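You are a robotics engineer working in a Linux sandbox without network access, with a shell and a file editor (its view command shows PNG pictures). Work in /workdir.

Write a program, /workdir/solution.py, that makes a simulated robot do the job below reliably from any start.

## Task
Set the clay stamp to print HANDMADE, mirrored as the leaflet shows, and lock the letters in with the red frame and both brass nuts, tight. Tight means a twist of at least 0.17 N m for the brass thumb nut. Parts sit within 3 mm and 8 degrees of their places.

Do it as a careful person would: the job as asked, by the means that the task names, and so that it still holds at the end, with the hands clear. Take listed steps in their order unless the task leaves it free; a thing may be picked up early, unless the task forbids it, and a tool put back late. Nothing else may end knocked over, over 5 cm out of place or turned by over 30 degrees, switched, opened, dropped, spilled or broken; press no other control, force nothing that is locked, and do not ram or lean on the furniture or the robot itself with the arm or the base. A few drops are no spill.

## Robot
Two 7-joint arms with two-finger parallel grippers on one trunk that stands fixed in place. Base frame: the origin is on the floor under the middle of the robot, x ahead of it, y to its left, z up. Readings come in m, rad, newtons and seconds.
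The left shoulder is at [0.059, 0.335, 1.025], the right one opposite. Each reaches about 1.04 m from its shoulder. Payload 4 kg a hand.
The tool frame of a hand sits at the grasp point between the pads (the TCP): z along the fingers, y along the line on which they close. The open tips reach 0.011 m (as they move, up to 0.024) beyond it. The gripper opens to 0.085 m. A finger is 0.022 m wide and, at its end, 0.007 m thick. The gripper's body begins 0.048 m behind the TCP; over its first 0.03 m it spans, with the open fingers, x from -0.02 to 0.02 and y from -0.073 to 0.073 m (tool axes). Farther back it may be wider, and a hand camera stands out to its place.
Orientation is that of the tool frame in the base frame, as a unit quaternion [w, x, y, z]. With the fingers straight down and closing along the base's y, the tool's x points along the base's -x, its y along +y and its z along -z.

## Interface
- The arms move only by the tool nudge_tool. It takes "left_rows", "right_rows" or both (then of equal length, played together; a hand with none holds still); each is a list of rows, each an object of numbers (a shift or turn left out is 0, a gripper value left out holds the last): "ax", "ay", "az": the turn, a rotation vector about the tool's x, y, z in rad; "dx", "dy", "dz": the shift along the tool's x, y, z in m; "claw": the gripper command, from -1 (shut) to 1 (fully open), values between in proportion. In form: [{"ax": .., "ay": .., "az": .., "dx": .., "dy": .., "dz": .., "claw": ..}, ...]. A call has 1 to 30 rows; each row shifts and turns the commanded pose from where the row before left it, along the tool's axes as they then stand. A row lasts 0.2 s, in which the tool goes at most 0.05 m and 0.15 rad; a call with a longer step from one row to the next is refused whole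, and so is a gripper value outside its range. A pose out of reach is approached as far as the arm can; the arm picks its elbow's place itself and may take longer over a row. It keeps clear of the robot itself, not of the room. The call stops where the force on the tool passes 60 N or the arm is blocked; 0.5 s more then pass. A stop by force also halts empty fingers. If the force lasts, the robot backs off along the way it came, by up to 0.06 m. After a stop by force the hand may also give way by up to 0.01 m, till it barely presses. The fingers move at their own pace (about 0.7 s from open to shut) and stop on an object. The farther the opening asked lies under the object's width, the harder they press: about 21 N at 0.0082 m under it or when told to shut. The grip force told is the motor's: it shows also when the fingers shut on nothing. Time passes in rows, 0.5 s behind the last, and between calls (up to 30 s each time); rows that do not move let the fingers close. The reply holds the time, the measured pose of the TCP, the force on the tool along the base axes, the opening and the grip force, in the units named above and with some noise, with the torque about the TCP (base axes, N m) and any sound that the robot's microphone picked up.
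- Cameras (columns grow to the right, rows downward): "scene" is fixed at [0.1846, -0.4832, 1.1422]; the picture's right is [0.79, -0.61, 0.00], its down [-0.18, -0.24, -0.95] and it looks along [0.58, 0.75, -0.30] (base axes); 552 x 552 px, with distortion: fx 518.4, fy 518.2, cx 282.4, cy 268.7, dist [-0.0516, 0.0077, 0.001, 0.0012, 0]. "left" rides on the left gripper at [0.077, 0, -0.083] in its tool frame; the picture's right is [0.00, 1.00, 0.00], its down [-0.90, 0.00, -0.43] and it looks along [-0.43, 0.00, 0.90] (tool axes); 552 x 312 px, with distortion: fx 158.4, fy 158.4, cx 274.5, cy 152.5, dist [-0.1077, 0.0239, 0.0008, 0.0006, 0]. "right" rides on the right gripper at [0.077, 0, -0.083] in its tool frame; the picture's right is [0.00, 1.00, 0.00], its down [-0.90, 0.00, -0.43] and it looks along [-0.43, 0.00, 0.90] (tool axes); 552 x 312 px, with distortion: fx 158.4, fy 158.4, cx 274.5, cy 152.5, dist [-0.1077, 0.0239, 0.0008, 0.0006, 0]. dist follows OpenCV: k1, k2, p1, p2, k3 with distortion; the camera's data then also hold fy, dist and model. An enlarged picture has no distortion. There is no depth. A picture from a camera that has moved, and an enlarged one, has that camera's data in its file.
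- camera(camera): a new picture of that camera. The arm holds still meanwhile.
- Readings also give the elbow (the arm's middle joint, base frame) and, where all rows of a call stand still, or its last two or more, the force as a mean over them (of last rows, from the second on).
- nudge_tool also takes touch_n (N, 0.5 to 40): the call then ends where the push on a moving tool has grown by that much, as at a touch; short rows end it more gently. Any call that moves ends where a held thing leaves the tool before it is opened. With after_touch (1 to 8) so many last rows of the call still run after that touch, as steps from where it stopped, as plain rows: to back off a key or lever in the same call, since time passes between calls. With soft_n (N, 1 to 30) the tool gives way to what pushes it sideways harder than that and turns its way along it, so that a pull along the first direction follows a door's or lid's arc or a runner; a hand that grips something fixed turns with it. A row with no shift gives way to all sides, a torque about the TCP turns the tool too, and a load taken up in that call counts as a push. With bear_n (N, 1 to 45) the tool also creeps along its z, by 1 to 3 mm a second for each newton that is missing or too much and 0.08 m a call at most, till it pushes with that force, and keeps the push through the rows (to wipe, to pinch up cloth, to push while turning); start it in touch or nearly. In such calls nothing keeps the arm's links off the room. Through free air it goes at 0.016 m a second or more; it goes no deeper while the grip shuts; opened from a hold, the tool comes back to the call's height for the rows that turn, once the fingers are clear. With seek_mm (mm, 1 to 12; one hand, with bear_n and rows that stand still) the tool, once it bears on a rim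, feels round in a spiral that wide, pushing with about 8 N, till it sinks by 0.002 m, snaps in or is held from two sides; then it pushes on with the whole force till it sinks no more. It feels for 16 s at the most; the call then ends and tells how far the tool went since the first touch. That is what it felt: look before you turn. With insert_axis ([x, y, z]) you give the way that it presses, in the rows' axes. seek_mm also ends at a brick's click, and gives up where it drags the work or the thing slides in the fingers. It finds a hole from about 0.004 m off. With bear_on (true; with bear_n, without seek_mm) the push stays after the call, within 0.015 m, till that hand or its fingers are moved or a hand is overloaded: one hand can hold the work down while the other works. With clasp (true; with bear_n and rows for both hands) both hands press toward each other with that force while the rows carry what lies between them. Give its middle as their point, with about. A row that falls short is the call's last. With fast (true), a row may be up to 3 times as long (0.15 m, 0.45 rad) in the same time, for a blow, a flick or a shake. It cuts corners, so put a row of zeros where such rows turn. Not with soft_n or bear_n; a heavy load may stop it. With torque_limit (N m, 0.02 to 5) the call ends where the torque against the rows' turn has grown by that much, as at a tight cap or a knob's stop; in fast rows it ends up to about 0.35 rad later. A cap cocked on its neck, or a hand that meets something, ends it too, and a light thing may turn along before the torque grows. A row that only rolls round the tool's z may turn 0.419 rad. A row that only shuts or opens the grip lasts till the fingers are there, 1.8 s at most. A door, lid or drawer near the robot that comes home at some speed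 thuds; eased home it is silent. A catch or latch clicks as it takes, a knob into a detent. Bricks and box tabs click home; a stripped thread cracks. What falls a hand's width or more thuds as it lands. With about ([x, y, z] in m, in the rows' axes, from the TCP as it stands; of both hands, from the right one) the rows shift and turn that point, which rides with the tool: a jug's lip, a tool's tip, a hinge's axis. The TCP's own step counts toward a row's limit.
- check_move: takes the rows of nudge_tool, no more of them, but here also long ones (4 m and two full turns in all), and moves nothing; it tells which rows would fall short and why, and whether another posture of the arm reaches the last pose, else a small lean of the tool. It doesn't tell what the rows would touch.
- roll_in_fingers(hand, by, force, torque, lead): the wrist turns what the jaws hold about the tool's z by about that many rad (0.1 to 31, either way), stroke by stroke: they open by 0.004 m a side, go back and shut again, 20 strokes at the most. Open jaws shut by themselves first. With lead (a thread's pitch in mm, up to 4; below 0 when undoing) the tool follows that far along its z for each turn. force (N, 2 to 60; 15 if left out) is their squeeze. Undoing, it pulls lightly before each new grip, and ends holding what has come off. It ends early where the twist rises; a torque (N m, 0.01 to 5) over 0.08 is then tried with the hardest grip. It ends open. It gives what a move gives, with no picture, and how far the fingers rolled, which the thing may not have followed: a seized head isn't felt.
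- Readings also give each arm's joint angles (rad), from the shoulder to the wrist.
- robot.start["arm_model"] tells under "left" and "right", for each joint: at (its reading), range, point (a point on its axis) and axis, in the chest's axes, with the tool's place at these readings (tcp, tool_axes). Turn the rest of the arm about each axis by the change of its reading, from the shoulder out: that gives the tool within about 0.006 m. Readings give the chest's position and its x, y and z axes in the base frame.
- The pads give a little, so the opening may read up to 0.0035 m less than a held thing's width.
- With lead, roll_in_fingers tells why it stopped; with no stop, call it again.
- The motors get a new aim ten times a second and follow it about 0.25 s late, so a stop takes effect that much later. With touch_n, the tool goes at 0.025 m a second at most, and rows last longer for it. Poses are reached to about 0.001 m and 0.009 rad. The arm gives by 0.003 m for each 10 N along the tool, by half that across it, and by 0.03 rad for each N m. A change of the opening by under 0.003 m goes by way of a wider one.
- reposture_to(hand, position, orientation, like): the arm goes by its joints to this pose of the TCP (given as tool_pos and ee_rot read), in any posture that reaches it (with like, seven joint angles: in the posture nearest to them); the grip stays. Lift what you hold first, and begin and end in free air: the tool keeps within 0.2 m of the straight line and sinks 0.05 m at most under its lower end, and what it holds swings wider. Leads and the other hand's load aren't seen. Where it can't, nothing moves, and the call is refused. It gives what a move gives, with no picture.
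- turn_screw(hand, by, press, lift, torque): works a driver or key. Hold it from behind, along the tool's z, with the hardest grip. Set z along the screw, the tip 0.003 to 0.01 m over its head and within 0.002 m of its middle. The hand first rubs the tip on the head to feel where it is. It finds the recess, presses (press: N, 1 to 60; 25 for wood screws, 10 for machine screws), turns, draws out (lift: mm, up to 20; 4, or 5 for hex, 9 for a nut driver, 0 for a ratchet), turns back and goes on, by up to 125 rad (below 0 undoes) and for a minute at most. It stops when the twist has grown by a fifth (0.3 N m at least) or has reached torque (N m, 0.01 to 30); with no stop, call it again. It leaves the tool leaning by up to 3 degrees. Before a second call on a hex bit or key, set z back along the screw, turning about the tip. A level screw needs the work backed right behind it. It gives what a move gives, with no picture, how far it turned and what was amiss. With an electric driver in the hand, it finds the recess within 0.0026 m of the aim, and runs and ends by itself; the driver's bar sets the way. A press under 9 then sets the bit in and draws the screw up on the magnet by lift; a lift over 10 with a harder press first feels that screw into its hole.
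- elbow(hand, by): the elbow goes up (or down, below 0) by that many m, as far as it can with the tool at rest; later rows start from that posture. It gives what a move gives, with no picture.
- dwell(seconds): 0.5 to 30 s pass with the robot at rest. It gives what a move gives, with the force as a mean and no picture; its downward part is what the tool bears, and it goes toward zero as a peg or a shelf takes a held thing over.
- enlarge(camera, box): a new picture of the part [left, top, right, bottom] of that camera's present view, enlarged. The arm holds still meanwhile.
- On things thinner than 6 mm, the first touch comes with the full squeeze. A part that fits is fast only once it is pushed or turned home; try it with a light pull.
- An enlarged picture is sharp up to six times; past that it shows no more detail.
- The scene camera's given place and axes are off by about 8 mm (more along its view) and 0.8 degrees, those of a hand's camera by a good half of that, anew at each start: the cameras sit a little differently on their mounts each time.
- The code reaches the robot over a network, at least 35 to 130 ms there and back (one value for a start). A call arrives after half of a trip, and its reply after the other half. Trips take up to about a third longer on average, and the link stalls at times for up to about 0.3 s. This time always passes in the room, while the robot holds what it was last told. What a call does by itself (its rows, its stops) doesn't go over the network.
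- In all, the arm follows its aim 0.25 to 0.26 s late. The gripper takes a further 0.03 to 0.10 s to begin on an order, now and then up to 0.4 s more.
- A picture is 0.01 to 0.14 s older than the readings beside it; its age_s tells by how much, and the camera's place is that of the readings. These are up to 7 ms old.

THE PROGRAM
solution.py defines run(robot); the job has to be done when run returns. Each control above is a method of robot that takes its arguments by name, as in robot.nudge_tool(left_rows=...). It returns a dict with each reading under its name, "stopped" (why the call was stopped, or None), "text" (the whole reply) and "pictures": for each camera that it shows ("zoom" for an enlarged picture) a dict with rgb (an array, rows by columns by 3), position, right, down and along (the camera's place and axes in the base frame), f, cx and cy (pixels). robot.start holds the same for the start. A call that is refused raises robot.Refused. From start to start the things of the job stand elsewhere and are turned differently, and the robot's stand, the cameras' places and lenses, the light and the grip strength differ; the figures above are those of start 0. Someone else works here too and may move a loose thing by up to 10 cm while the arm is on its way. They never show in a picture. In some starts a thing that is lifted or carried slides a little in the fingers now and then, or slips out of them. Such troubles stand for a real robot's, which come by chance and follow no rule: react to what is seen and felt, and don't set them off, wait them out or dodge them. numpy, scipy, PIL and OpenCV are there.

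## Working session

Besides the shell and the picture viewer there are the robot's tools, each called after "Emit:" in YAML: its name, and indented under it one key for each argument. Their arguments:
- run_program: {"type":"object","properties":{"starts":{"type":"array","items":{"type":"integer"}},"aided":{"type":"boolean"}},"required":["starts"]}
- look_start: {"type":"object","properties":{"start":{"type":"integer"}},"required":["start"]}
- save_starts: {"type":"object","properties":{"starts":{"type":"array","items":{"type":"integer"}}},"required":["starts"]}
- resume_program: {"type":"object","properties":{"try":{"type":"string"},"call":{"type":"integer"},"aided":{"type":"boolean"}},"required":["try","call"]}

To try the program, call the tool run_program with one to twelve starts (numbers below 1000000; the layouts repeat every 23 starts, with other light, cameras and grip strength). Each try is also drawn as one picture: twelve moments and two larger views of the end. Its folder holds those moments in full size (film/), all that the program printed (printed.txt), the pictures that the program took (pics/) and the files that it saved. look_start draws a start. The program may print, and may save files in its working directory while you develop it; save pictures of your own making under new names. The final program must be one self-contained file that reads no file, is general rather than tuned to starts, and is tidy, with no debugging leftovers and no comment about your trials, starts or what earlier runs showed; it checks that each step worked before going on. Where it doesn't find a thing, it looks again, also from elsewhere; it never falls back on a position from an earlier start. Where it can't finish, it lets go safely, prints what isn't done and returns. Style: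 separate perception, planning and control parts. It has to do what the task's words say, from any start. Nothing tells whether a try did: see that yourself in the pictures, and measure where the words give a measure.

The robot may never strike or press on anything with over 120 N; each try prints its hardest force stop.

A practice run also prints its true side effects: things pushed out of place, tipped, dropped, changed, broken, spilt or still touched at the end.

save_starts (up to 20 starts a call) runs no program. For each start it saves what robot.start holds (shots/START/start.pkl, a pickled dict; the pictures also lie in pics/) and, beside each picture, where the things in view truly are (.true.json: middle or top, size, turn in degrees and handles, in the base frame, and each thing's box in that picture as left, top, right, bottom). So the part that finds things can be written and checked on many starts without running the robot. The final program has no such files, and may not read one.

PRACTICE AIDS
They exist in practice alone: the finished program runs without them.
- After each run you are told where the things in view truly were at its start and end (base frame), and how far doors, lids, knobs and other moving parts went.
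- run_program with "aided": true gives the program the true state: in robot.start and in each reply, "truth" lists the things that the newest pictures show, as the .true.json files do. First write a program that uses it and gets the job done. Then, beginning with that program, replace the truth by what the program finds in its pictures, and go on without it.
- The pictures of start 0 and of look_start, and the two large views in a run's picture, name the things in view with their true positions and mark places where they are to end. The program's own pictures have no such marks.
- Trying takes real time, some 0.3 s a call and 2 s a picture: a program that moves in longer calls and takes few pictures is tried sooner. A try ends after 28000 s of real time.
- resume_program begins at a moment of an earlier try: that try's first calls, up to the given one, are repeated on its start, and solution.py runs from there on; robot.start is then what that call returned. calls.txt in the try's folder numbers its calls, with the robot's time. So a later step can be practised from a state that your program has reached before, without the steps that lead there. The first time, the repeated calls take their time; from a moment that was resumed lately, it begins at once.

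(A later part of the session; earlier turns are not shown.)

```bash
cd /workdir; ls; ls runs; wc -l src/*.py; cat src/a_head.py
```

```text
dev
pics
runs
shots
solution.py
src
start0
002_start1
004_start0
005_start0
006_start0
007_start0
008_start0
009_start0
010_start0
011_start11
011_start12
011_start19
011_start22
011_start3
011_start4
012_start4
013_start4
014_start4
  147 src/a_head.py
  386 src/b_perception.py
  143 src/c_planning.py
  138 src/d_control.py
  173 src/e_looking.py
  202 src/f_job.py
 1189 total
"""Set the clay stamp to print HANDMADE and lock the letters in with the frame and both nuts.

The left arm does the work, guided by its hand camera. Lengths are in m, angles in rad and
poses are 4 x 4 matrices in the base frame.
"""
from collections import namedtuple
from functools import lru_cache

import cv2
import numpy as np
from scipy import ndimage
from scipy.optimize import least_squares
from scipy.spatial.transform import Rotation

MM = 0.001
DEG = np.pi / 180
UP = np.array([0.0, 0.0, 1.0])

WORD = "HANDMADE"

# The parts. Each has its origin in the middle of its underside.
# A block's y runs to the top of its letter; the x of holder, frame and tray is their long side.
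TABLE_HEIGHT = 0.74
BLOCK_WIDTH, BODY_DEPTH, FOOT_DEPTH = 16 * MM, 20 * MM, 28 * MM
BLOCK_HEIGHT, FOOT_HEIGHT, GLYPH_RELIEF = 30.5 * MM, 5 * MM, 2.4 * MM
GLYPH_SIZE, STROKE_RADIUS = np.array([10.47, 14.0]) * MM, 1.4 * MM
HOLDER_SIZE = np.array([256, 46, 13]) * MM
POCKET_SIZE, POCKET_PITCH = np.array([17.4, 29.4, 5]) * MM, 19 * MM
STUD_OFFSET, STUD_RADIUS, STUD_TOP = 112 * MM, 3 * MM, 29.5 * MM
FRAME_SIZE, WINDOW_SIZE = np.array([256, 42, 5]) * MM, np.array([152.4, 21.8]) * MM
FRAME_HOLE_RADIUS, REST_HEIGHT = 3.85 * MM, 14 * MM
NUT_RADIUS, NUT_HEIGHT, THREAD_PITCH = 12.5 * MM, 12 * MM, 1 * MM
TRAY_SIZE, TRAY_FLOOR, RIM_WIDTH = np.array([290, 145, 11]) * MM, 4.7 * MM, 6 * MM

# Centre lines of the letters' strokes in a unit square, as they print.
FONT = {
    "H": [[(0, 0), (0, 1)], [(1, 0), (1, 1)], [(0, .5), (1, .5)]],
    "A": [[(0, 0), (.5, 1), (1, 0)], [(.2, .33), (.8, .33)]],
    "N": [[(0, 0), (0, 1), (1, 0), (1, 1)]],
    "D": [[(0, 0), (0, 1), (.6, 1), (1, .75), (1, .25), (.6, 0), (0, 0)]],
    "M": [[(0, 0), (0, 1), (.5, .35), (1, 1), (1, 0)]],
    "E": [[(1, 1), (0, 1), (0, 0), (1, 0)], [(0, .5), (.8, .5)]],
    "K": [[(0, 0), (0, 1)], [(0, .4), (1, 1)], [(.3, .58), (1, 0)]],
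    "T": [[(0, 1), (1, 1)], [(.5, 1), (.5, 0)]],
}
SAME_UPSIDE_DOWN = "HN"

# The robot. The "tip" is the point between the ends of the nearly shut fingers.
TIP_BEYOND_TCP = 24 * MM
WRIST_BEHIND_TIP = 333.5 * MM
SHOULDER_ON_CHEST = np.array([0.059, 0.335, 0.0])
WRIST_REACH = 0.727
AZIMUTH_RANGE = (-185 * DEG, 130 * DEG)
FINGER_HALF_WIDTH = 11 * MM
FULL_OPENING = 85 * MM
CAMERA_TILT = 25.5 * DEG
PARKING_PLACE = (0.28, -0.20, 1.15)
TRAVEL_HEIGHT = 60 * MM

# Views for calibrating the camera: place along the tray, azimuth and lean in degrees, distance.
CALIBRATION_VIEWS = [(-0.07, 0, 25.5, 0.165), (0.07, 0, 25.5, 0.165), (-0.04, 70, 10, 0.16), (0.0, 0, 45, 0.18),
                     (0.03, -30, 0, 0.15), (0.0, -90, 45, 0.18), (0.06, -90, 25.5, 0.155), (-0.06, -90, 25.5, 0.155),
                     (0.0, -170, 0, 0.15), (0.0, -90, 25.5, 0.26)]

# Where to try next when a part does not drop in at once.
POKES = np.array([(0, 0), (0, 0), (-0.7, 0), (0.7, 0), (0, 0.7), (0, -0.7), (-1.3, 0), (1.3, 0)]) * MM


class Trouble(Exception):
    """A step did not work out."""


# ---------------------------------------------------------------- geometry

def turn(x=0.0, y=0.0, z=0.0):
    return Rotation.from_rotvec([x, y, z]).as_matrix()


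def rotation_vector(matrix):
    return Rotation.from_matrix(matrix).as_rotvec()


def pose(position=(0, 0, 0), rotation=np.eye(3)):
    result = np.eye(4)
    result[:3, :3], result[:3, 3] = rotation, position
    return result


def level_pose(position, yaw):
    return pose(position, turn(z=yaw))


def raised(p, height):
    return pose(height * UP) @ p


def at_height(p, height):
    return raised(p, height - p[2, 3])


def small_motion(twist):
    return pose(twist[:3], turn(*twist[3:]))


def place_of(p):
    return p[:3, 3].copy()


def yaw_of(p):
    return np.arctan2(p[1, 0], p[0, 0])


def tilt_of(p):
    return np.arccos(np.clip(p[2, 2], -1, 1))


def apply(p, points):
    return np.asarray(points) @ p[:3, :3].T + p[:3, 3]


def inverse(p):
    return np.linalg.inv(p)


def wrap(angle, period=2 * np.pi):
    return (angle + period / 2) % period - period / 2


def flat_distance(a, b):
    return float(np.hypot(a[0] - b[0], a[1] - b[1]))


class Posture(namedtuple("Posture", "azimuth lean roll", defaults=(0.0, 0.0))):
    """How the hand is held: the camera's side points to the azimuth, the fingers lean toward
    that side about the closing line, and roll tips the closing line out of the level."""

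    def rotation(self):
        return turn(z=self.azimuth) @ turn(x=self.roll) @ turn(y=-self.lean) @ np.diag([1.0, -1.0, -1.0])

    @staticmethod
    def of(tip, near=sum(AZIMUTH_RANGE) / 2):
        azimuth = near + wrap(np.arctan2(tip[1, 1], tip[0, 1]) + np.pi / 2 - near)
        ahead, aside, up = turn(z=-azimuth) @ tip[:3, 2]
        return Posture(azimuth, np.arctan2(ahead, np.hypot(aside, up)), np.arctan2(aside, -up))

    def at(self, position):
        return pose(position, self.rotation())
```

```bash
cd /workdir; cat src/b_perception.py
```

```text
# ---------------------------------------------------------------- perception: models

# Points on a part's top edge, their outward normals, how far a wall of the same colour
# hangs below them, and the colour channel in which the part stands out.
Outline = namedtuple("Outline", "points normals wall channel")
Box = namedtuple("Box", "pose half")
Block = namedtuple("Block", "letter pose")


def rectangle(middle, size, height, wall, channel, hole=False, spacing=2 * MM):
    points, normals = [], []
    for axis in (0, 1):
        length = size[1 - axis] - 2 * spacing
        for along in np.linspace(-length / 2, length / 2, int(length / spacing) + 1):
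            for side in (-1, 1):
                normal = side * np.eye(3)[axis]
                points.append(np.r_[middle, height] + normal * size[axis] / 2 + along * np.eye(3)[1 - axis])
                normals.append(-normal if hole else normal)
    return Outline(np.array(points), np.array(normals), wall, channel)


def circle(middle, radius, height, wall, channel, hole=False, count=32):
    angles = np.linspace(0, 2 * np.pi, count, endpoint=False)
    normals = np.c_[np.cos(angles), np.sin(angles), np.zeros(count)]
    return Outline(np.r_[middle, height] + radius * normals, -normals if hole else normals, wall, channel)


def strokes(letter):
    mirrored = [(np.array(line, float) - 0.5) * GLYPH_SIZE * [-1, 1] for line in FONT[letter]]
    return [(a, b) for line in mirrored for a, b in zip(line, line[1:])]


def distance_to_strokes(letter, points):
    distances = []
    for a, b in strokes(letter):
        along = np.clip((points - a) @ (b - a) / ((b - a) @ (b - a)), 0, 1)
        distances.append(np.linalg.norm(points - a - along[..., None] * (b - a), axis=-1))
    return np.min(distances, axis=0)


@lru_cache(None)
def glyph_model(letter):
    spine, normals = [], []
    for a, b in strokes(letter):
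        length = np.linalg.norm(b - a)
        along = (b - a) / length
        across = np.array([along[1], -along[0]])
        for t in np.linspace(0, 1, int(length / MM) + 1):
            spine += [a + t * (b - a)] * 2
            normals += [across, -across]
        spine += [a, b]
        normals += [-along, along]
    spine, normals = np.array(spine), np.array(normals)
    clear = distance_to_strokes(letter, spine + normals * (STROKE_RADIUS + 1.2 * MM)) > STROKE_RADIUS + 1.1 * MM
    edge, flat = (spine + normals * STROKE_RADIUS)[clear], np.zeros(clear.sum())
    return [Outline(np.c_[edge, flat + BLOCK_HEIGHT], np.c_[normals[clear], flat], GLYPH_RELIEF, "dark")]


def pocket_pose(index):
    """Where a block stands in the holder; the first one is on the right."""
    along = ((len(WORD) - 1) / 2 - index) * POCKET_PITCH
    return pose([along, 0, HOLDER_SIZE[2] - POCKET_SIZE[2]])


def pockets_model(indices):
    return [rectangle(pocket_pose(i)[:2, 3], POCKET_SIZE, HOLDER_SIZE[2], 0, "light", hole=True) for i in indices]


def moved_model(model, p):
    return [o._replace(points=apply(p, o.points), normals=o.normals @ p[:3, :3].T) for o in model]


def holder_model(filled):
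    letters = [o for i in filled for o in moved_model(glyph_model(WORD[i]), pocket_pose(i))]
    return pockets_model([i for i in range(len(WORD)) if i not in filled]) + letters


def frame_model():
    top = FRAME_SIZE[2]
    holes = [circle([side * STUD_OFFSET, 0], FRAME_HOLE_RADIUS, top, top, "red", True, 12) for side in (-1, 1)]
    return [rectangle([0, 0], FRAME_SIZE, top, top, "red", spacing=3 * MM),
            rectangle([0, 0], WINDOW_SIZE, top, top, "red", hole=True, spacing=3 * MM)] + holes


def nut_model():
    return [circle([0, 0], NUT_RADIUS - 0.4 * MM, NUT_HEIGHT, NUT_HEIGHT, "yellow", count=48),
            circle([0, 0], STUD_RADIUS, NUT_HEIGHT, 0, "yellow", hole=True, count=24)]


def tray_model():
    return [rectangle([0, 0], TRAY_SIZE, TRAY_SIZE[2] - 2 * MM, TRAY_SIZE[2] - 2 * MM, "yellow", spacing=8 * MM)]


def block_box(p):
    return Box(p @ pose([0, 0, BLOCK_HEIGHT / 2]), np.array([BLOCK_WIDTH, FOOT_DEPTH, BLOCK_HEIGHT]) / 2 + 0.3 * MM)


def gripper_boxes(tip, opening):
    boxes = [Box(tip @ pose([0, 0, -0.095]), np.array([0.04, 0.075, 0.02]))]
    for side in (-1, 1):
        boxes.append(Box(tip @ pose([0, side * (opening / 2 + 0.005), -0.024]), np.array([0.0115, 0.0048, 0.0245])))
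        boxes.append(Box(tip @ pose([0, side * (opening / 2 + 0.022), -0.056]), np.array([0.018, 0.021, 0.03])))
    return boxes


def hidden(eye, points, boxes):
    """Which points have one of the boxes between them and the eye."""
    result = np.zeros(points.shape[:-1], bool)
    for box in boxes:
        into = inverse(box.pose)
        start = apply(into, eye)
        rays = apply(into, points) - start + 1e-12
        a, b = (-box.half - start) / rays, (box.half - start) / rays
        enter, leave = np.minimum(a, b).max(-1), np.maximum(a, b).min(-1)
        result |= (enter < leave) & (enter < 1) & (leave > 0)
    return result


# ---------------------------------------------------------------- perception: pictures

def told_pose(picture):
    axes = np.column_stack([picture["right"], picture["down"], picture["along"]])
    return pose(picture["position"], Rotation.from_matrix(axes).as_matrix())


class View:
    """An enlarged picture with the pose of the camera that took it."""

    def __init__(self, picture, blockers, mount_error, white):
        self.told = told_pose(picture)
        self.camera = self.told @ mount_error
        self.f, self.centre = picture["f"], np.array([picture["cx"], picture["cy"]])
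        self.blockers = blockers
        r, g, b = np.moveaxis(picture["rgb"].astype(np.float32) / white.astype(np.float32), 2, 0)
        light = np.log((r + g) / 2 + 0.15)
        self.channels = {"bright": r, "pale": np.log(b + 0.15), "light": light, "dark": -light,
                         "red": r - 1.6 * g + 0.6 * b, "yellow": (r + g) / 2 - b}
        self.size = np.array(light.shape[::-1])

    @property
    def eye(self):
        return place_of(self.camera)

    def project(self, points, camera=None):
        local = apply(inverse(self.camera if camera is None else camera), points)
        return self.f * local[..., :2] / np.maximum(local[..., 2:], 1e-6) + self.centre

    def sees(self, points, blockers=()):
        pixels = self.project(points)
        inside = ((pixels > 2) & (pixels < self.size - 3)).all(-1)
        return inside & ~hidden(self.eye, points, list(self.blockers) + list(blockers))

    def pixels_per_metre(self, point):
        return self.f / max(apply(inverse(self.camera), point)[2], 1e-3)

    def sample(self, channel, pixels, blur=0.0):
        image = self.channels[channel]
        if blur > 0.3:
            image = cv2.GaussianBlur(image, (0, 0), blur)
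        return cv2.remap(image, pixels.astype(np.float32), None, cv2.INTER_LINEAR, borderMode=cv2.BORDER_REPLICATE)

    def flatten(self, channel, plane, half, cell):
        """The picture redrawn on a plane, rows along its y; and which cells are in sight."""
        x, y = (np.arange(-n, n + 1) * cell for n in np.ceil(np.asarray(half) / cell))
        points = apply(plane, np.stack(np.broadcast_arrays(x[None], y[:, None], 0.0), -1))
        blur = 0.4 * cell * self.pixels_per_metre(place_of(plane))
        coarse = self.sees(points[::3, ::3])
        seen = np.repeat(np.repeat(coarse, 3, 0), 3, 1)[:len(y), :len(x)]
        return self.sample(channel, self.project(points), blur), seen


def white_of(picture):
    """The colour of the table, which fills most of a wide view."""
    pixels = picture["rgb"].reshape(-1, 3).astype(float)
    pale = pixels[pixels.min(1) > 0.55 * pixels.max(1)]
    return np.median(pale[pale.sum(1) > np.percentile(pale.sum(1), 30)], axis=0)


def silhouette(outline, p, eye):
    """The outline where the eye sees it end: at the foot of walls that face the eye."""
    points, normals = apply(p, outline.points), outline.normals @ p[:3, :3].T
    facing = ((eye - points) * normals).sum(1) > 0
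    return points - np.outer(facing * outline.wall, p[:3, 2]), normals


def spot(view, model, guess, span, cell, yaws=(0.0,), count=1):
    """The poses in the plane of the guess at which the model's edges best match the picture."""
    extent = max(np.linalg.norm(o.points[:, :2], axis=1).max() for o in model)
    margin = int(np.ceil(extent / cell)) + 2
    steps = np.ceil(np.broadcast_to(span, 2) / cell)
    layers = {}
    for outline in model:
        layers.setdefault((outline.channel, round(outline.points[0, 2], 4)), []).append(outline)
    slopes = {}
    for channel, height in layers:
        image, seen = view.flatten(channel, guess @ pose([0, 0, height]), (steps + margin - 0.5) * cell, cell)
        falling = -np.dstack([ndimage.gaussian_filter(image, 0.8, order=order) for order in ((0, 1), (1, 0))])
        strength = np.hypot(np.linalg.norm(falling, axis=2), 0.03)
        slopes[channel, height] = (falling * (seen / strength)[..., None]).astype(np.float32)
    eye, total = apply(inverse(guess), view.eye), sum(len(o.points) for o in model)
    best, best_yaw = -np.inf, 0.0
    for yaw in yaws:
        score = 0
        for key, outlines in layers.items():
            template = np.zeros((2 * margin + 1, 2 * margin + 1, 2), np.float32)
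            for outline in outlines:
                points, normals = silhouette(outline, level_pose([0, 0, 0], yaw), eye)
                flat = eye[:2] + (points[:, :2] - eye[:2]) * (eye[2] - key[1]) / (eye[2] - points[:, 2:])
                columns, rows = np.clip(np.round(flat / cell).astype(int) + margin, 0, 2 * margin).T
                np.add.at(template, (rows, columns), normals[:, :2] / total)
            score = score + cv2.matchTemplate(slopes[key], template, cv2.TM_CCORR)
        best_yaw, best = np.where(score > best, yaw, best_yaw), np.maximum(score, best)
    peaks = np.argwhere(best == ndimage.maximum_filter(best, int(0.01 / cell) | 1))
    peaks = sorted(peaks, key=lambda rc: -best[tuple(rc)])[:count]
    return [(float(best[r, c]), guess @ level_pose([*((np.array([c, r]) - steps) * cell), 0], best_yaw[r, c]))
            for r, c in peaks]


Edges = namedtuple("Edges", "slopes gaps strong pixel")


def edges_near(view, outline, p, radius, blockers):
    """For each point of the outline in sight, the gap to the nearest edge in the picture
    and how that gap changes as the part moves."""
    points, normals = silhouette(outline, p, view.eye)
    seen = view.sees(points + normals * 0.7 * MM, blockers) & view.sees(points - normals * 0.3 * MM, blockers)
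    if not seen.any():
        return None
    points, normals = points[seen], normals[seen]
    pixels, tiny = view.project(points), 1e-5
    scale = view.pixels_per_metre(points.mean(0))
    along = view.project(points + np.cross(p[:3, 2], normals) * tiny) - pixels
    along /= np.linalg.norm(along, axis=1)[:, None]
    out = along[:, ::-1] * [1, -1]
    out *= np.sign(((view.project(points + normals * tiny) - pixels) * out).sum(1))[:, None]

    reach = max(radius * scale, 1.5)
    offsets = np.linspace(-1.5 * reach, 1.5 * reach, 61)
    spacing, blur = offsets[1] - offsets[0], max(0.7, reach / 8)
    lines = pixels[:, None] + offsets[None, :, None] * out[:, None]
    profile = sum(view.sample(outline.channel, lines + side * along[:, None]) for side in (-1, 0, 1)) / 3
    fall = -ndimage.gaussian_filter1d(profile, blur / spacing, axis=1, order=1, mode="nearest") / spacing
    peak = np.clip((fall * np.exp(-0.5 * (offsets / reach) ** 2)).argmax(1), 2, len(offsets) - 3)
    rows = np.arange(len(peak))
    peak = np.clip(peak + np.argmax([fall[rows, peak + k] for k in (-1, 0, 1)], axis=0) - 1, 1, len(offsets) - 2)
    a, b, c = (fall[rows, peak + k] for k in (-1, 0, 1))
    gaps = offsets[peak] + spacing * np.clip(0.5 * (a - c) / np.minimum(a - 2 * b + c, -1e-9), -1, 1)

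    local = apply(inverse(p), points)
    slopes = [((view.project(apply(p @ small_motion(twist), local)) - pixels) * out).sum(1) / tiny
              for twist in np.eye(6) * tiny]
    return Edges(np.array(slopes).T / scale, gaps / scale, b * blur * 2.5 > 0.04, np.full(len(gaps), 1 / scale))


Fit = namedtuple("Fit", "pose agreement count")

# How far a fit may leave its guess: shifts along x, y, z and turns about them.
LYING_FLAT = np.array([0.02, 0.02, 0, 0, 0, 0.3])
AT_ANY_HEIGHT = np.array([0.02, 0.02, 0.02, 0, 0, 0.3])
ANYHOW = np.array([0.02, 0.02, 0.02, 0.3, 0.3, 0.3])


def refine(views, model, guess, freedom, radius, blockers=()):
    """Moves the model until its edges lie on those in the pictures."""
    p, free, travelled = guess, freedom > 0, np.zeros(6)
    for reach in np.maximum(radius * np.array([1, 1, 0.7, 0.5, 0.35, 0.25, 0.25]), 0.4 * MM):
        found = [edges_near(view, outline, p, reach, blockers) for view in views for outline in model]
        found = [edges for edges in found if edges is not None]
        if not found:
            return Fit(p, 0.0, 0)
        slopes, gaps, strong, pixel = map(np.concatenate, zip(*found))
        slopes, step, prior = slopes[:, free], np.zeros(free.sum()), 1 / freedom[free] ** 2
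        noise = np.maximum(0.5 * pixel, 0.12 * MM)
        for tolerance in (reach, reach / 2, reach / 4):
            weights = strong / (1 + ((gaps - slopes @ step) / np.maximum(tolerance, noise)) ** 2) / noise ** 2
            normal = slopes.T @ (slopes * weights[:, None]) + np.diag(prior)
            step = np.linalg.solve(normal, slopes.T @ (weights * gaps) - prior * travelled[free])
        twist = np.zeros(6)
        twist[free] = step
        p, travelled = p @ small_motion(twist), travelled + twist
    agreeing = strong & (np.abs(gaps - slopes @ step) < np.maximum(0.8 * pixel, 0.35 * MM))
    return Fit(p, float(agreeing.mean()), int(agreeing.sum()))


GLYPH_CELL, GLYPH_CELLS = 0.6 * MM, 19


@lru_cache(None)
def glyph_templates():
    """Each letter at each turn, drawn about its centre of area, and the block's face as a mask."""
    steps = np.arange(-GLYPH_CELLS, GLYPH_CELLS + 1) * GLYPH_CELL
    grid = np.stack(np.meshgrid(steps, steps), -1).reshape(-1, 2)
    labels, images, masks = [], [], []
    for letter in FONT:
        middle = grid[distance_to_strokes(letter, grid) < STROKE_RADIUS].mean(0)
        for yaw in np.arange(-180, 180, 6) * DEG:
            points = grid @ turn(z=yaw)[:2, :2] + middle
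            mask = (np.abs(points) < [BLOCK_WIDTH / 2 - 0.4 * MM, BODY_DEPTH / 2 - 0.4 * MM]).all(1)
            image = np.clip((STROKE_RADIUS + 0.2 * MM - distance_to_strokes(letter, points)) / (1.4 * MM) + 0.5, 0, 1)
            image = (image - image[mask].mean()) * mask
            labels.append((letter, yaw, middle))
            images.append(image / np.linalg.norm(image))
            masks.append(mask)
    return labels, np.array(images), np.array(masks, float)


def dark_on_pale(view, letter, p):
    """How much paler the block's face is than the letter's strokes."""
    points, normals = silhouette(glyph_model(letter)[0], p, view.eye)
    face = view.sample("pale", view.project(points + normals * 0.9 * MM)[None])
    ink = view.sample("pale", view.project(points - normals * STROKE_RADIUS)[None])
    return np.median(face) - np.median(ink)


def read_glyph(view, ink, pixel, position, floor):
    """The block that best explains the patch of ink about a pixel, if one does."""
    labels, templates, masks = glyph_templates()
    shifts = np.array([(x, y) for x in range(-2, 3) for y in range(-2, 3)]) * 1.1
    patches = np.array([cv2.getRectSubPix(ink, (2 * GLYPH_CELLS + 1,) * 2, tuple(pixel + s)).ravel() for s in shifts]).T
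    spread = masks @ patches ** 2 - (masks @ patches) ** 2 / masks.sum(1, keepdims=True)
    scores = templates @ patches / np.sqrt(np.maximum(spread, 1e-6))
    candidates = {}
    for index in np.argsort(-scores.max(1))[:40]:
        letter, yaw, middle = labels[index]
        if letter in candidates or scores[index].max() < max(0.74, scores.max() - 0.06):
            continue
        place = position + shifts[scores[index].argmax()] * GLYPH_CELL - turn(z=yaw)[:2, :2] @ middle
        fit = refine([view], glyph_model(letter), level_pose([*place, floor], yaw), LYING_FLAT, 1.3 * MM)
        sound = fit.count > 0.6 * len(glyph_model(letter)[0].points) and dark_on_pale(view, letter, fit.pose) > 0.25
        candidates[letter] = (sound * (scores[index].max() + 0.3 * fit.agreement), Block(letter, fit.pose))
    merit, block = max(candidates.values(), key=lambda c: c[0], default=(0, None))
    return block if merit > 0 else None


def read_blocks(view, middle, half, floor):
    """The upright blocks in a stretch of the picture, taken to stand at the floor's height."""
    plane = pose([middle[0], middle[1], floor + BLOCK_HEIGHT - GLYPH_RELIEF / 2])
    bright, seen = view.flatten("bright", plane, half, GLYPH_CELL)
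    if not seen.any():
        return []
    ink = np.clip(1 - bright / np.percentile(bright[seen], 60), 0, 1).astype(np.float32)
    blocks = []
    for threshold in (0.35, 0.45, 0.55):
        patches, _ = ndimage.label((ink > threshold) & seen, np.ones((3, 3)))
        for index, area in enumerate(ndimage.find_objects(patches), 1):
            size = np.array(patches[area].shape) * GLYPH_CELL
            if size.min() < 9 * MM or size.max() > 25 * MM:
                continue
            pixel = np.argwhere(patches[area] == index).mean(0)[::-1] + [area[1].start, area[0].start]
            position = middle[:2] + (pixel - (np.array(ink.shape[::-1]) - 1) / 2) * GLYPH_CELL
            if all(flat_distance(place_of(block.pose), position) > 10 * MM for block in blocks):
                blocks += filter(None, [read_glyph(view, ink, pixel, position, floor)])
    return blocks


def calibrate_mount(views, middle, floor, mount_error):
    """The camera's error on its mount and the height of the floor under some blocks, from many
    views of them; also the scatter that is left and the number of views that counted."""
    twist = np.r_[place_of(mount_error), rotation_vector(mount_error[:3, :3])]
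    for _ in range(2):
        letters, places, sightings = [], [], []
        for view in views:
            view.camera = view.told @ small_motion(twist)
            for block in read_blocks(view, middle, (0.16, 0.16), floor):
                top = apply(block.pose, [0, 0, BLOCK_HEIGHT])
                same = [i for i, place in enumerate(places) if letters[i] == block.letter and flat_distance(place, top) < 0.025]
                if not same:
                    letters.append(block.letter)
                    places.append(top[:2])
                sightings.append((view, same[0] if same else len(places) - 1, view.project(top), view.pixels_per_metre(top)))
        if len(sightings) < len(places) + 8:
            return mount_error, floor, np.inf, 0
        start = np.r_[twist, floor + BLOCK_HEIGHT, np.ravel(places)]

        def misses(x):
            error, tops = small_motion(x[:6]), np.c_[x[7:].reshape(-1, 2), np.full(len(places), x[6])]
            seen = [(view.project(tops[i], view.told @ error) - pixel) / scale for view, i, pixel, scale in sightings]
            return np.r_[np.ravel(seen) / MM, x[:6] * 5, x[6:] - start[6:]]

        rough = least_squares(misses, start, loss="soft_l1", f_scale=0.3, x_scale=MM)
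        solved = least_squares(misses, rough.x, loss="cauchy", f_scale=0.3, x_scale=MM)
        twist, floor = solved.x[:6], solved.x[6] - BLOCK_HEIGHT
    scatter = np.median(np.abs(solved.fun[:2 * len(sightings)])) * MM
    return small_motion(twist), floor, scatter, len({id(sighting[0]) for sighting in sightings})
```

```bash
cd /workdir; cat src/c_planning.py src/d_control.py
```

```text
# ---------------------------------------------------------------- planning

class Scene:
    """What is known of the things on the table."""

    def __init__(self):
        self.table = TABLE_HEIGHT
        self.tray = self.holder = self.frame = None
        self.blocks, self.nuts = [], []
        self.letters_set, self.nuts_on = {}, set()
        self.frame_on = False

    def floor_at(self, point):
        for part, size, height in ((self.tray, TRAY_SIZE, TRAY_FLOOR), (self.holder, HOLDER_SIZE, HOLDER_SIZE[2])):
            if part is not None and (np.abs(apply(inverse(part), point)[:2]) < size[:2] / 2).all():
                return self.table + height
        return self.table

    def set_block(self, index):
        return self.holder @ self.letters_set[index]

    def stud_top(self, side):
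        return apply(self.holder, [side * STUD_OFFSET, 0, STUD_TOP])

    def note_block(self, block):
        self.forget_block(block)
        self.blocks.append(block)

    def forget_block(self, block):
        self.blocks = [b for b in self.blocks if flat_distance(place_of(b.pose), place_of(block.pose)) > 12 * MM]

    def obstacles(self, apart_from=None):
        """Things as (pose of the underside, size), leaving out the one at the given pose."""
        things = []
        for p in [block.pose for block in self.blocks] + [self.set_block(i) for i in self.letters_set]:
            things += [(p, [BLOCK_WIDTH, BODY_DEPTH, BLOCK_HEIGHT]), (p, [BLOCK_WIDTH, FOOT_DEPTH, FOOT_HEIGHT])]
        things += [(nut, [2 * NUT_RADIUS, 2 * NUT_RADIUS, NUT_HEIGHT]) for nut in self.nuts]
        if self.frame is not None and not self.frame_on:
            things.append((self.frame, FRAME_SIZE))
        if self.holder is not None:
            things.append((self.holder, HOLDER_SIZE))
            things += [(self.holder @ pose([side * STUD_OFFSET, 0, 0]), [2 * STUD_RADIUS] * 2 + [STUD_TOP])
                       for side in (-1, 1)]
        if self.tray is not None:
            for side in (-1, 1):
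                things.append((self.tray @ pose([side * (TRAY_SIZE[0] - RIM_WIDTH) / 2, 0, 0]), [RIM_WIDTH, *TRAY_SIZE[1:]]))
                things.append((self.tray @ pose([0, side * (TRAY_SIZE[1] - RIM_WIDTH) / 2, 0]), [TRAY_SIZE[0], RIM_WIDTH, TRAY_SIZE[2]]))
        if apart_from is not None:
            things = [(p, size) for p, size in things if flat_distance(place_of(p), place_of(apart_from)) > 4 * MM]
        return [(p, np.array(size)) for p, size in things]


@lru_cache(None)
def gripper_points(opening):
    """Points on the fingers and the gripper's body, in the tip's frame."""
    points = []
    for back, thickness, half_width in np.array([(0, 7.5, 11), (4, 7.5, 11), (8, 8, 11), (14, 12, 11), (20, 14, 11),
                                                 (27, 14, 11), (34, 26, 14), (42, 32, 19), (52, 42, 20), (72, 58, 20)]) * MM:
        for out in np.linspace(0, thickness, int(thickness / (4 * MM)) + 2):
            for x in np.linspace(-half_width, half_width, 7):
                points += [(x, side * (opening / 2 + out), -back) for side in (-1, 1)]
    return np.array(points)


def clearance(points, obstacles):
    """How far the points, coming down from above, stay from the obstacles."""
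    least = np.inf
    for p, size in obstacles:
        local = apply(inverse(p), points)
        outside = np.c_[np.abs(local[:, :2]) - size[:2] / 2, local[:, 2] - size[2]]
        least = min(least, (np.linalg.norm(np.maximum(outside, 0), axis=1) + np.minimum(outside.max(1), 0)).min())
    return least


def slab_points(p, size):
    x, y = (np.linspace(-s / 2, s / 2, int(s / (5 * MM)) + 2) for s in size[:2])
    return apply(p, np.stack(np.broadcast_arrays(x[None], y[:, None], 0.0), -1).reshape(-1, 3))


Grasp = namedtuple("Grasp", "tip opening width")


class Planner:
    """Chooses grasps and postures that the arm reaches and that clear the things about."""

    LEANS = np.array([25.5, 20, 30, 15, 35, 10, 40, 5, 0]) * DEG

    def __init__(self, scene, shoulder):
        self.scene, self.shoulder = scene, shoulder

    def reaches(self, tip, rise=0.035):
        wrists = [apply(tip, [0, 0, -WRIST_BEHIND_TIP]) + height * UP for height in (0, rise)]
        within = all(np.linalg.norm(wrist - self.shoulder) < WRIST_REACH for wrist in wrists)
        return within and AZIMUTH_RANGE[0] <= Posture.of(tip).azimuth <= AZIMUTH_RANGE[1]

    def room(self, grasp, target):
        return clearance(apply(grasp.tip, gripper_points(grasp.opening)), self.scene.obstacles(target))

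    @staticmethod
    def block_grasp(block, quarter, lean, play):
        """Above the foot, and set back so that the pads miss the neighbour in the holder."""
        width = BLOCK_WIDTH if quarter % 2 else BODY_DEPTH
        back = FINGER_HALF_WIDTH * np.cos(lean) - 8.7 * MM
        height = FOOT_HEIGHT + 3 * MM + FINGER_HALF_WIDTH * np.sin(lean)
        turned = block @ level_pose([0, 0, 0], quarter * np.pi / 2)
        return Grasp(turned @ Posture(0, lean).at([-back, 0, height]), width + 2 * play, width)

    def grasp_for_pocket(self, block, index):
        """A grasp with which the block can go straight into its pocket, if there is one."""
        goal = self.scene.holder @ pocket_pose(index)
        for play in (6 * MM, 3 * MM):
            for lean in self.LEANS:
                grasp = self.block_grasp(block, 0, lean, play)
                if self.reaches(grasp.tip) and self.reaches(goal @ inverse(block) @ grasp.tip) \
                        and self.room(grasp, block) > 2 * MM:
                    return grasp
        return None

    def grasp_to_move(self, block, goal):
        """The roomiest grasp with which the block can be stood down at the goal."""
        grasps = [self.block_grasp(block, quarter, lean, play)
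                  for play in (6 * MM, 3 * MM) for lean in (10 * DEG, 0, 20 * DEG, 30 * DEG, 40 * DEG) for quarter in range(4)]
        grasps = [g for g in grasps if self.reaches(g.tip) and self.reaches(goal @ inverse(block) @ g.tip)]
        return max(grasps, key=lambda g: min(self.room(g, block), 3 * MM), default=None)

    def free_spot(self, near):
        """A place on the tray with room all round, turned like the holder."""
        tray = self.scene.tray
        spots = slab_points(tray @ pose([0, 0, TRAY_FLOOR]), TRAY_SIZE - 0.06)[::2]
        others = [place_of(p) for p in [b.pose for b in self.scene.blocks] + self.scene.nuts]
        room = [min([flat_distance(spot, other) for other in others] + [0.05]) for spot in spots]
        best = np.argmax(np.array(room) - 0.02 * np.linalg.norm(spots - near, axis=1))
        return level_pose(spots[best], yaw_of(self.scene.holder))

    def viewpoint(self, point, height, camera, postures):
        """A tip pose that puts the camera straight above the point."""
        for posture in postures:
            tip = posture.at(point + height * UP - posture.rotation() @ place_of(camera))
            if self.reaches(tip, rise=0):
                return tip
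        raise Trouble("the camera cannot get over the place")


# ---------------------------------------------------------------- control: the arm and its camera

class Hand:
    """Moves one hand about its tip, always starting from the measured pose."""

    ROW_STEP, ROW_TURN, ROWS_PER_CALL, HOP = 0.04, 0.13, 30, 2.5 * MM

    def __init__(self, robot, side):
        self.robot, self.side = robot, side
        self.reading = robot.start

    def value(self, name):
        return np.array(self.reading[f"{self.side}_{name}"], dtype=float)

    @property
    def tip(self):
        w, x, y, z = self.value("ee_rot")
        axes = Rotation.from_quat([x, y, z, w]).as_matrix()
        return pose(self.value("tool_pos") + TIP_BEYOND_TCP * axes[:, 2], axes)

    @property
    def position(self):
        return place_of(self.tip)

    @property
    def opening(self):
        return float(self.value("gripper_width"))

    def send(self, rows, **limits):
        """Plays the rows; tells whether they were cut short."""
        for first in range(0, len(rows), self.ROWS_PER_CALL):
            part = {f"{self.side}_rows": rows[first:first + self.ROWS_PER_CALL]}
            self.reading = self.robot.nudge_tool(**part, **limits)
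            if self.reading["stopped"]:
                return True
        return False

    @staticmethod
    def rows_along(path):
        rows = []
        to_tcp = pose([0, 0, -TIP_BEYOND_TCP])
        for before, after in zip(path, path[1:]):
            step = inverse(before @ to_tcp) @ after @ to_tcp
            numbers = np.r_[place_of(step), rotation_vector(step[:3, :3])]
            rows.append(dict(zip(("dx", "dy", "dz", "ax", "ay", "az"), map(float, numbers))))
        return rows

    def line(self, goal, step):
        start = self.tip
        angles = np.array(Posture.of(start))
        change, shift = np.array(Posture.of(goal)) - angles, place_of(goal) - place_of(start)
        swing = np.hypot(abs(change[0]) + 0.5 * abs(change[1]) * abs(np.sin(angles[2])), np.linalg.norm(change[1:]))
        count = int(np.ceil(max(np.linalg.norm(shift) / step, swing / self.ROW_TURN, 1)))
        return [Posture(*(angles + t * change)).at(place_of(start) + t * shift) for t in np.linspace(0, 1, count + 1)]

    def move(self, goal, opening=None, step=ROW_STEP, rest=0, **limits):
        """Takes the tip straight to a pose; tells whether the move was cut short."""
        rows = self.rows_along(self.line(goal, step))
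        if opening is not None:
            rows[0]["claw"] = self.claw(opening)
        return self.send(rows + [{"dx": 0.0}] * rest, **limits)

    def shift(self, offset, step=ROW_STEP, **limits):
        """Adds a shift to the commanded pose; tells whether the move was cut short."""
        count = int(np.ceil(max(np.linalg.norm(offset) / step, 1)))
        dx, dy, dz = map(float, self.tip[:3, :3].T @ offset / count)
        return self.send([{"dx": dx, "dy": dy, "dz": dz}] * count, **limits)

    def settle(self, goal, sideways=0.6 * MM, upward=0.8 * MM, angles=(0.015, 0.015, 0.015), tries=16):
        """Corrects the pose until it is measured to be right; tells whether it is.

        The joints move in steps and ignore tiny commands, so each correction includes a small hop."""
        for attempt in range(tries + 1):
            now = self.tip
            offset = place_of(goal) - place_of(now)
            twist = rotation_vector(goal[:3, :3] @ now[:3, :3].T)
            miss = max(np.hypot(*offset[:2]) / sideways, abs(offset[2]) / upward, *np.abs(twist) / angles)
            if miss < 1 + max(2 * attempt / tries - 1, 0):
                return True
            if attempt == tries or np.linalg.norm(offset) > 0.03 or np.linalg.norm(twist) > 0.1:
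                return False
            gain = max(0.8 / (1 + 0.5 * attempt), 0.35)
            aim = pose(place_of(now) + gain * offset, turn(*(gain * twist)) @ now[:3, :3])
            if self.send(self.rows_along([now, raised(aim, self.HOP), aim])):
                return False

    @staticmethod
    def claw(opening):
        return float(np.clip(2 * opening / FULL_OPENING - 1, -1, 1))

    def open(self, opening):
        self.send([{"claw": self.claw(opening)}])

    def shut(self):
        self.send([{"claw": -1.0}])
        return self.opening


class Camera:
    """Takes enlarged pictures with the hand's camera."""

    def __init__(self, robot, hand):
        self.robot, self.hand = robot, hand
        self.lens = robot.start["pictures"][hand.side]
        self.mounts = [inverse(hand.tip) @ told_pose(self.lens)]
        self.mount_error, self.white = np.eye(4), None

    @property
    def told_mount(self):
        mean = np.mean(self.mounts, axis=0)
        return pose(place_of(mean), Rotation.from_matrix(mean[:3, :3]).as_matrix())

    @property
    def mount(self):
        return self.told_mount @ self.mount_error

    def tip_at(self, view):
        return view.told @ inverse(self.told_mount)

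    def snap(self, points, margin=0.0):
        """A picture enlarged to the points and a margin round them."""
        local = apply(inverse(self.hand.tip @ self.mount), np.atleast_2d(points))
        local = np.concatenate([local + margin * np.array(side) for side in ((1, 0, 0), (-1, 0, 0), (0, 1, 0), (0, -1, 0))])
        lens = self.lens
        flat = np.clip(local[:, :2] / np.maximum(local[:, 2:], 0.02), -1.6, 1.6)
        square = (flat ** 2).sum(1, keepdims=True)
        pixels = flat * (1 + lens["dist"][0] * square + lens["dist"][1] * square ** 2) * lens["f"] + [lens["cx"], lens["cy"]]
        size = np.array(lens["rgb"].shape[1::-1])
        half = size / 2 * np.clip((np.ptp(pixels, axis=0) / size).max(), 1 / 6, 0.8)
        middle = np.clip((pixels.min(0) + pixels.max(0)) / 2, half, size - half)
        box = [int(round(edge)) for edge in np.r_[middle - half, middle + half]]
        picture = self.robot.enlarge(camera=self.hand.side, box=box)["pictures"]["zoom"]
        self.mounts.append(inverse(self.hand.tip) @ told_pose(picture))
        if self.white is None:
            self.white = white_of(picture)
        return View(picture, gripper_boxes(self.hand.tip, self.hand.opening), self.mount_error, self.white)
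```

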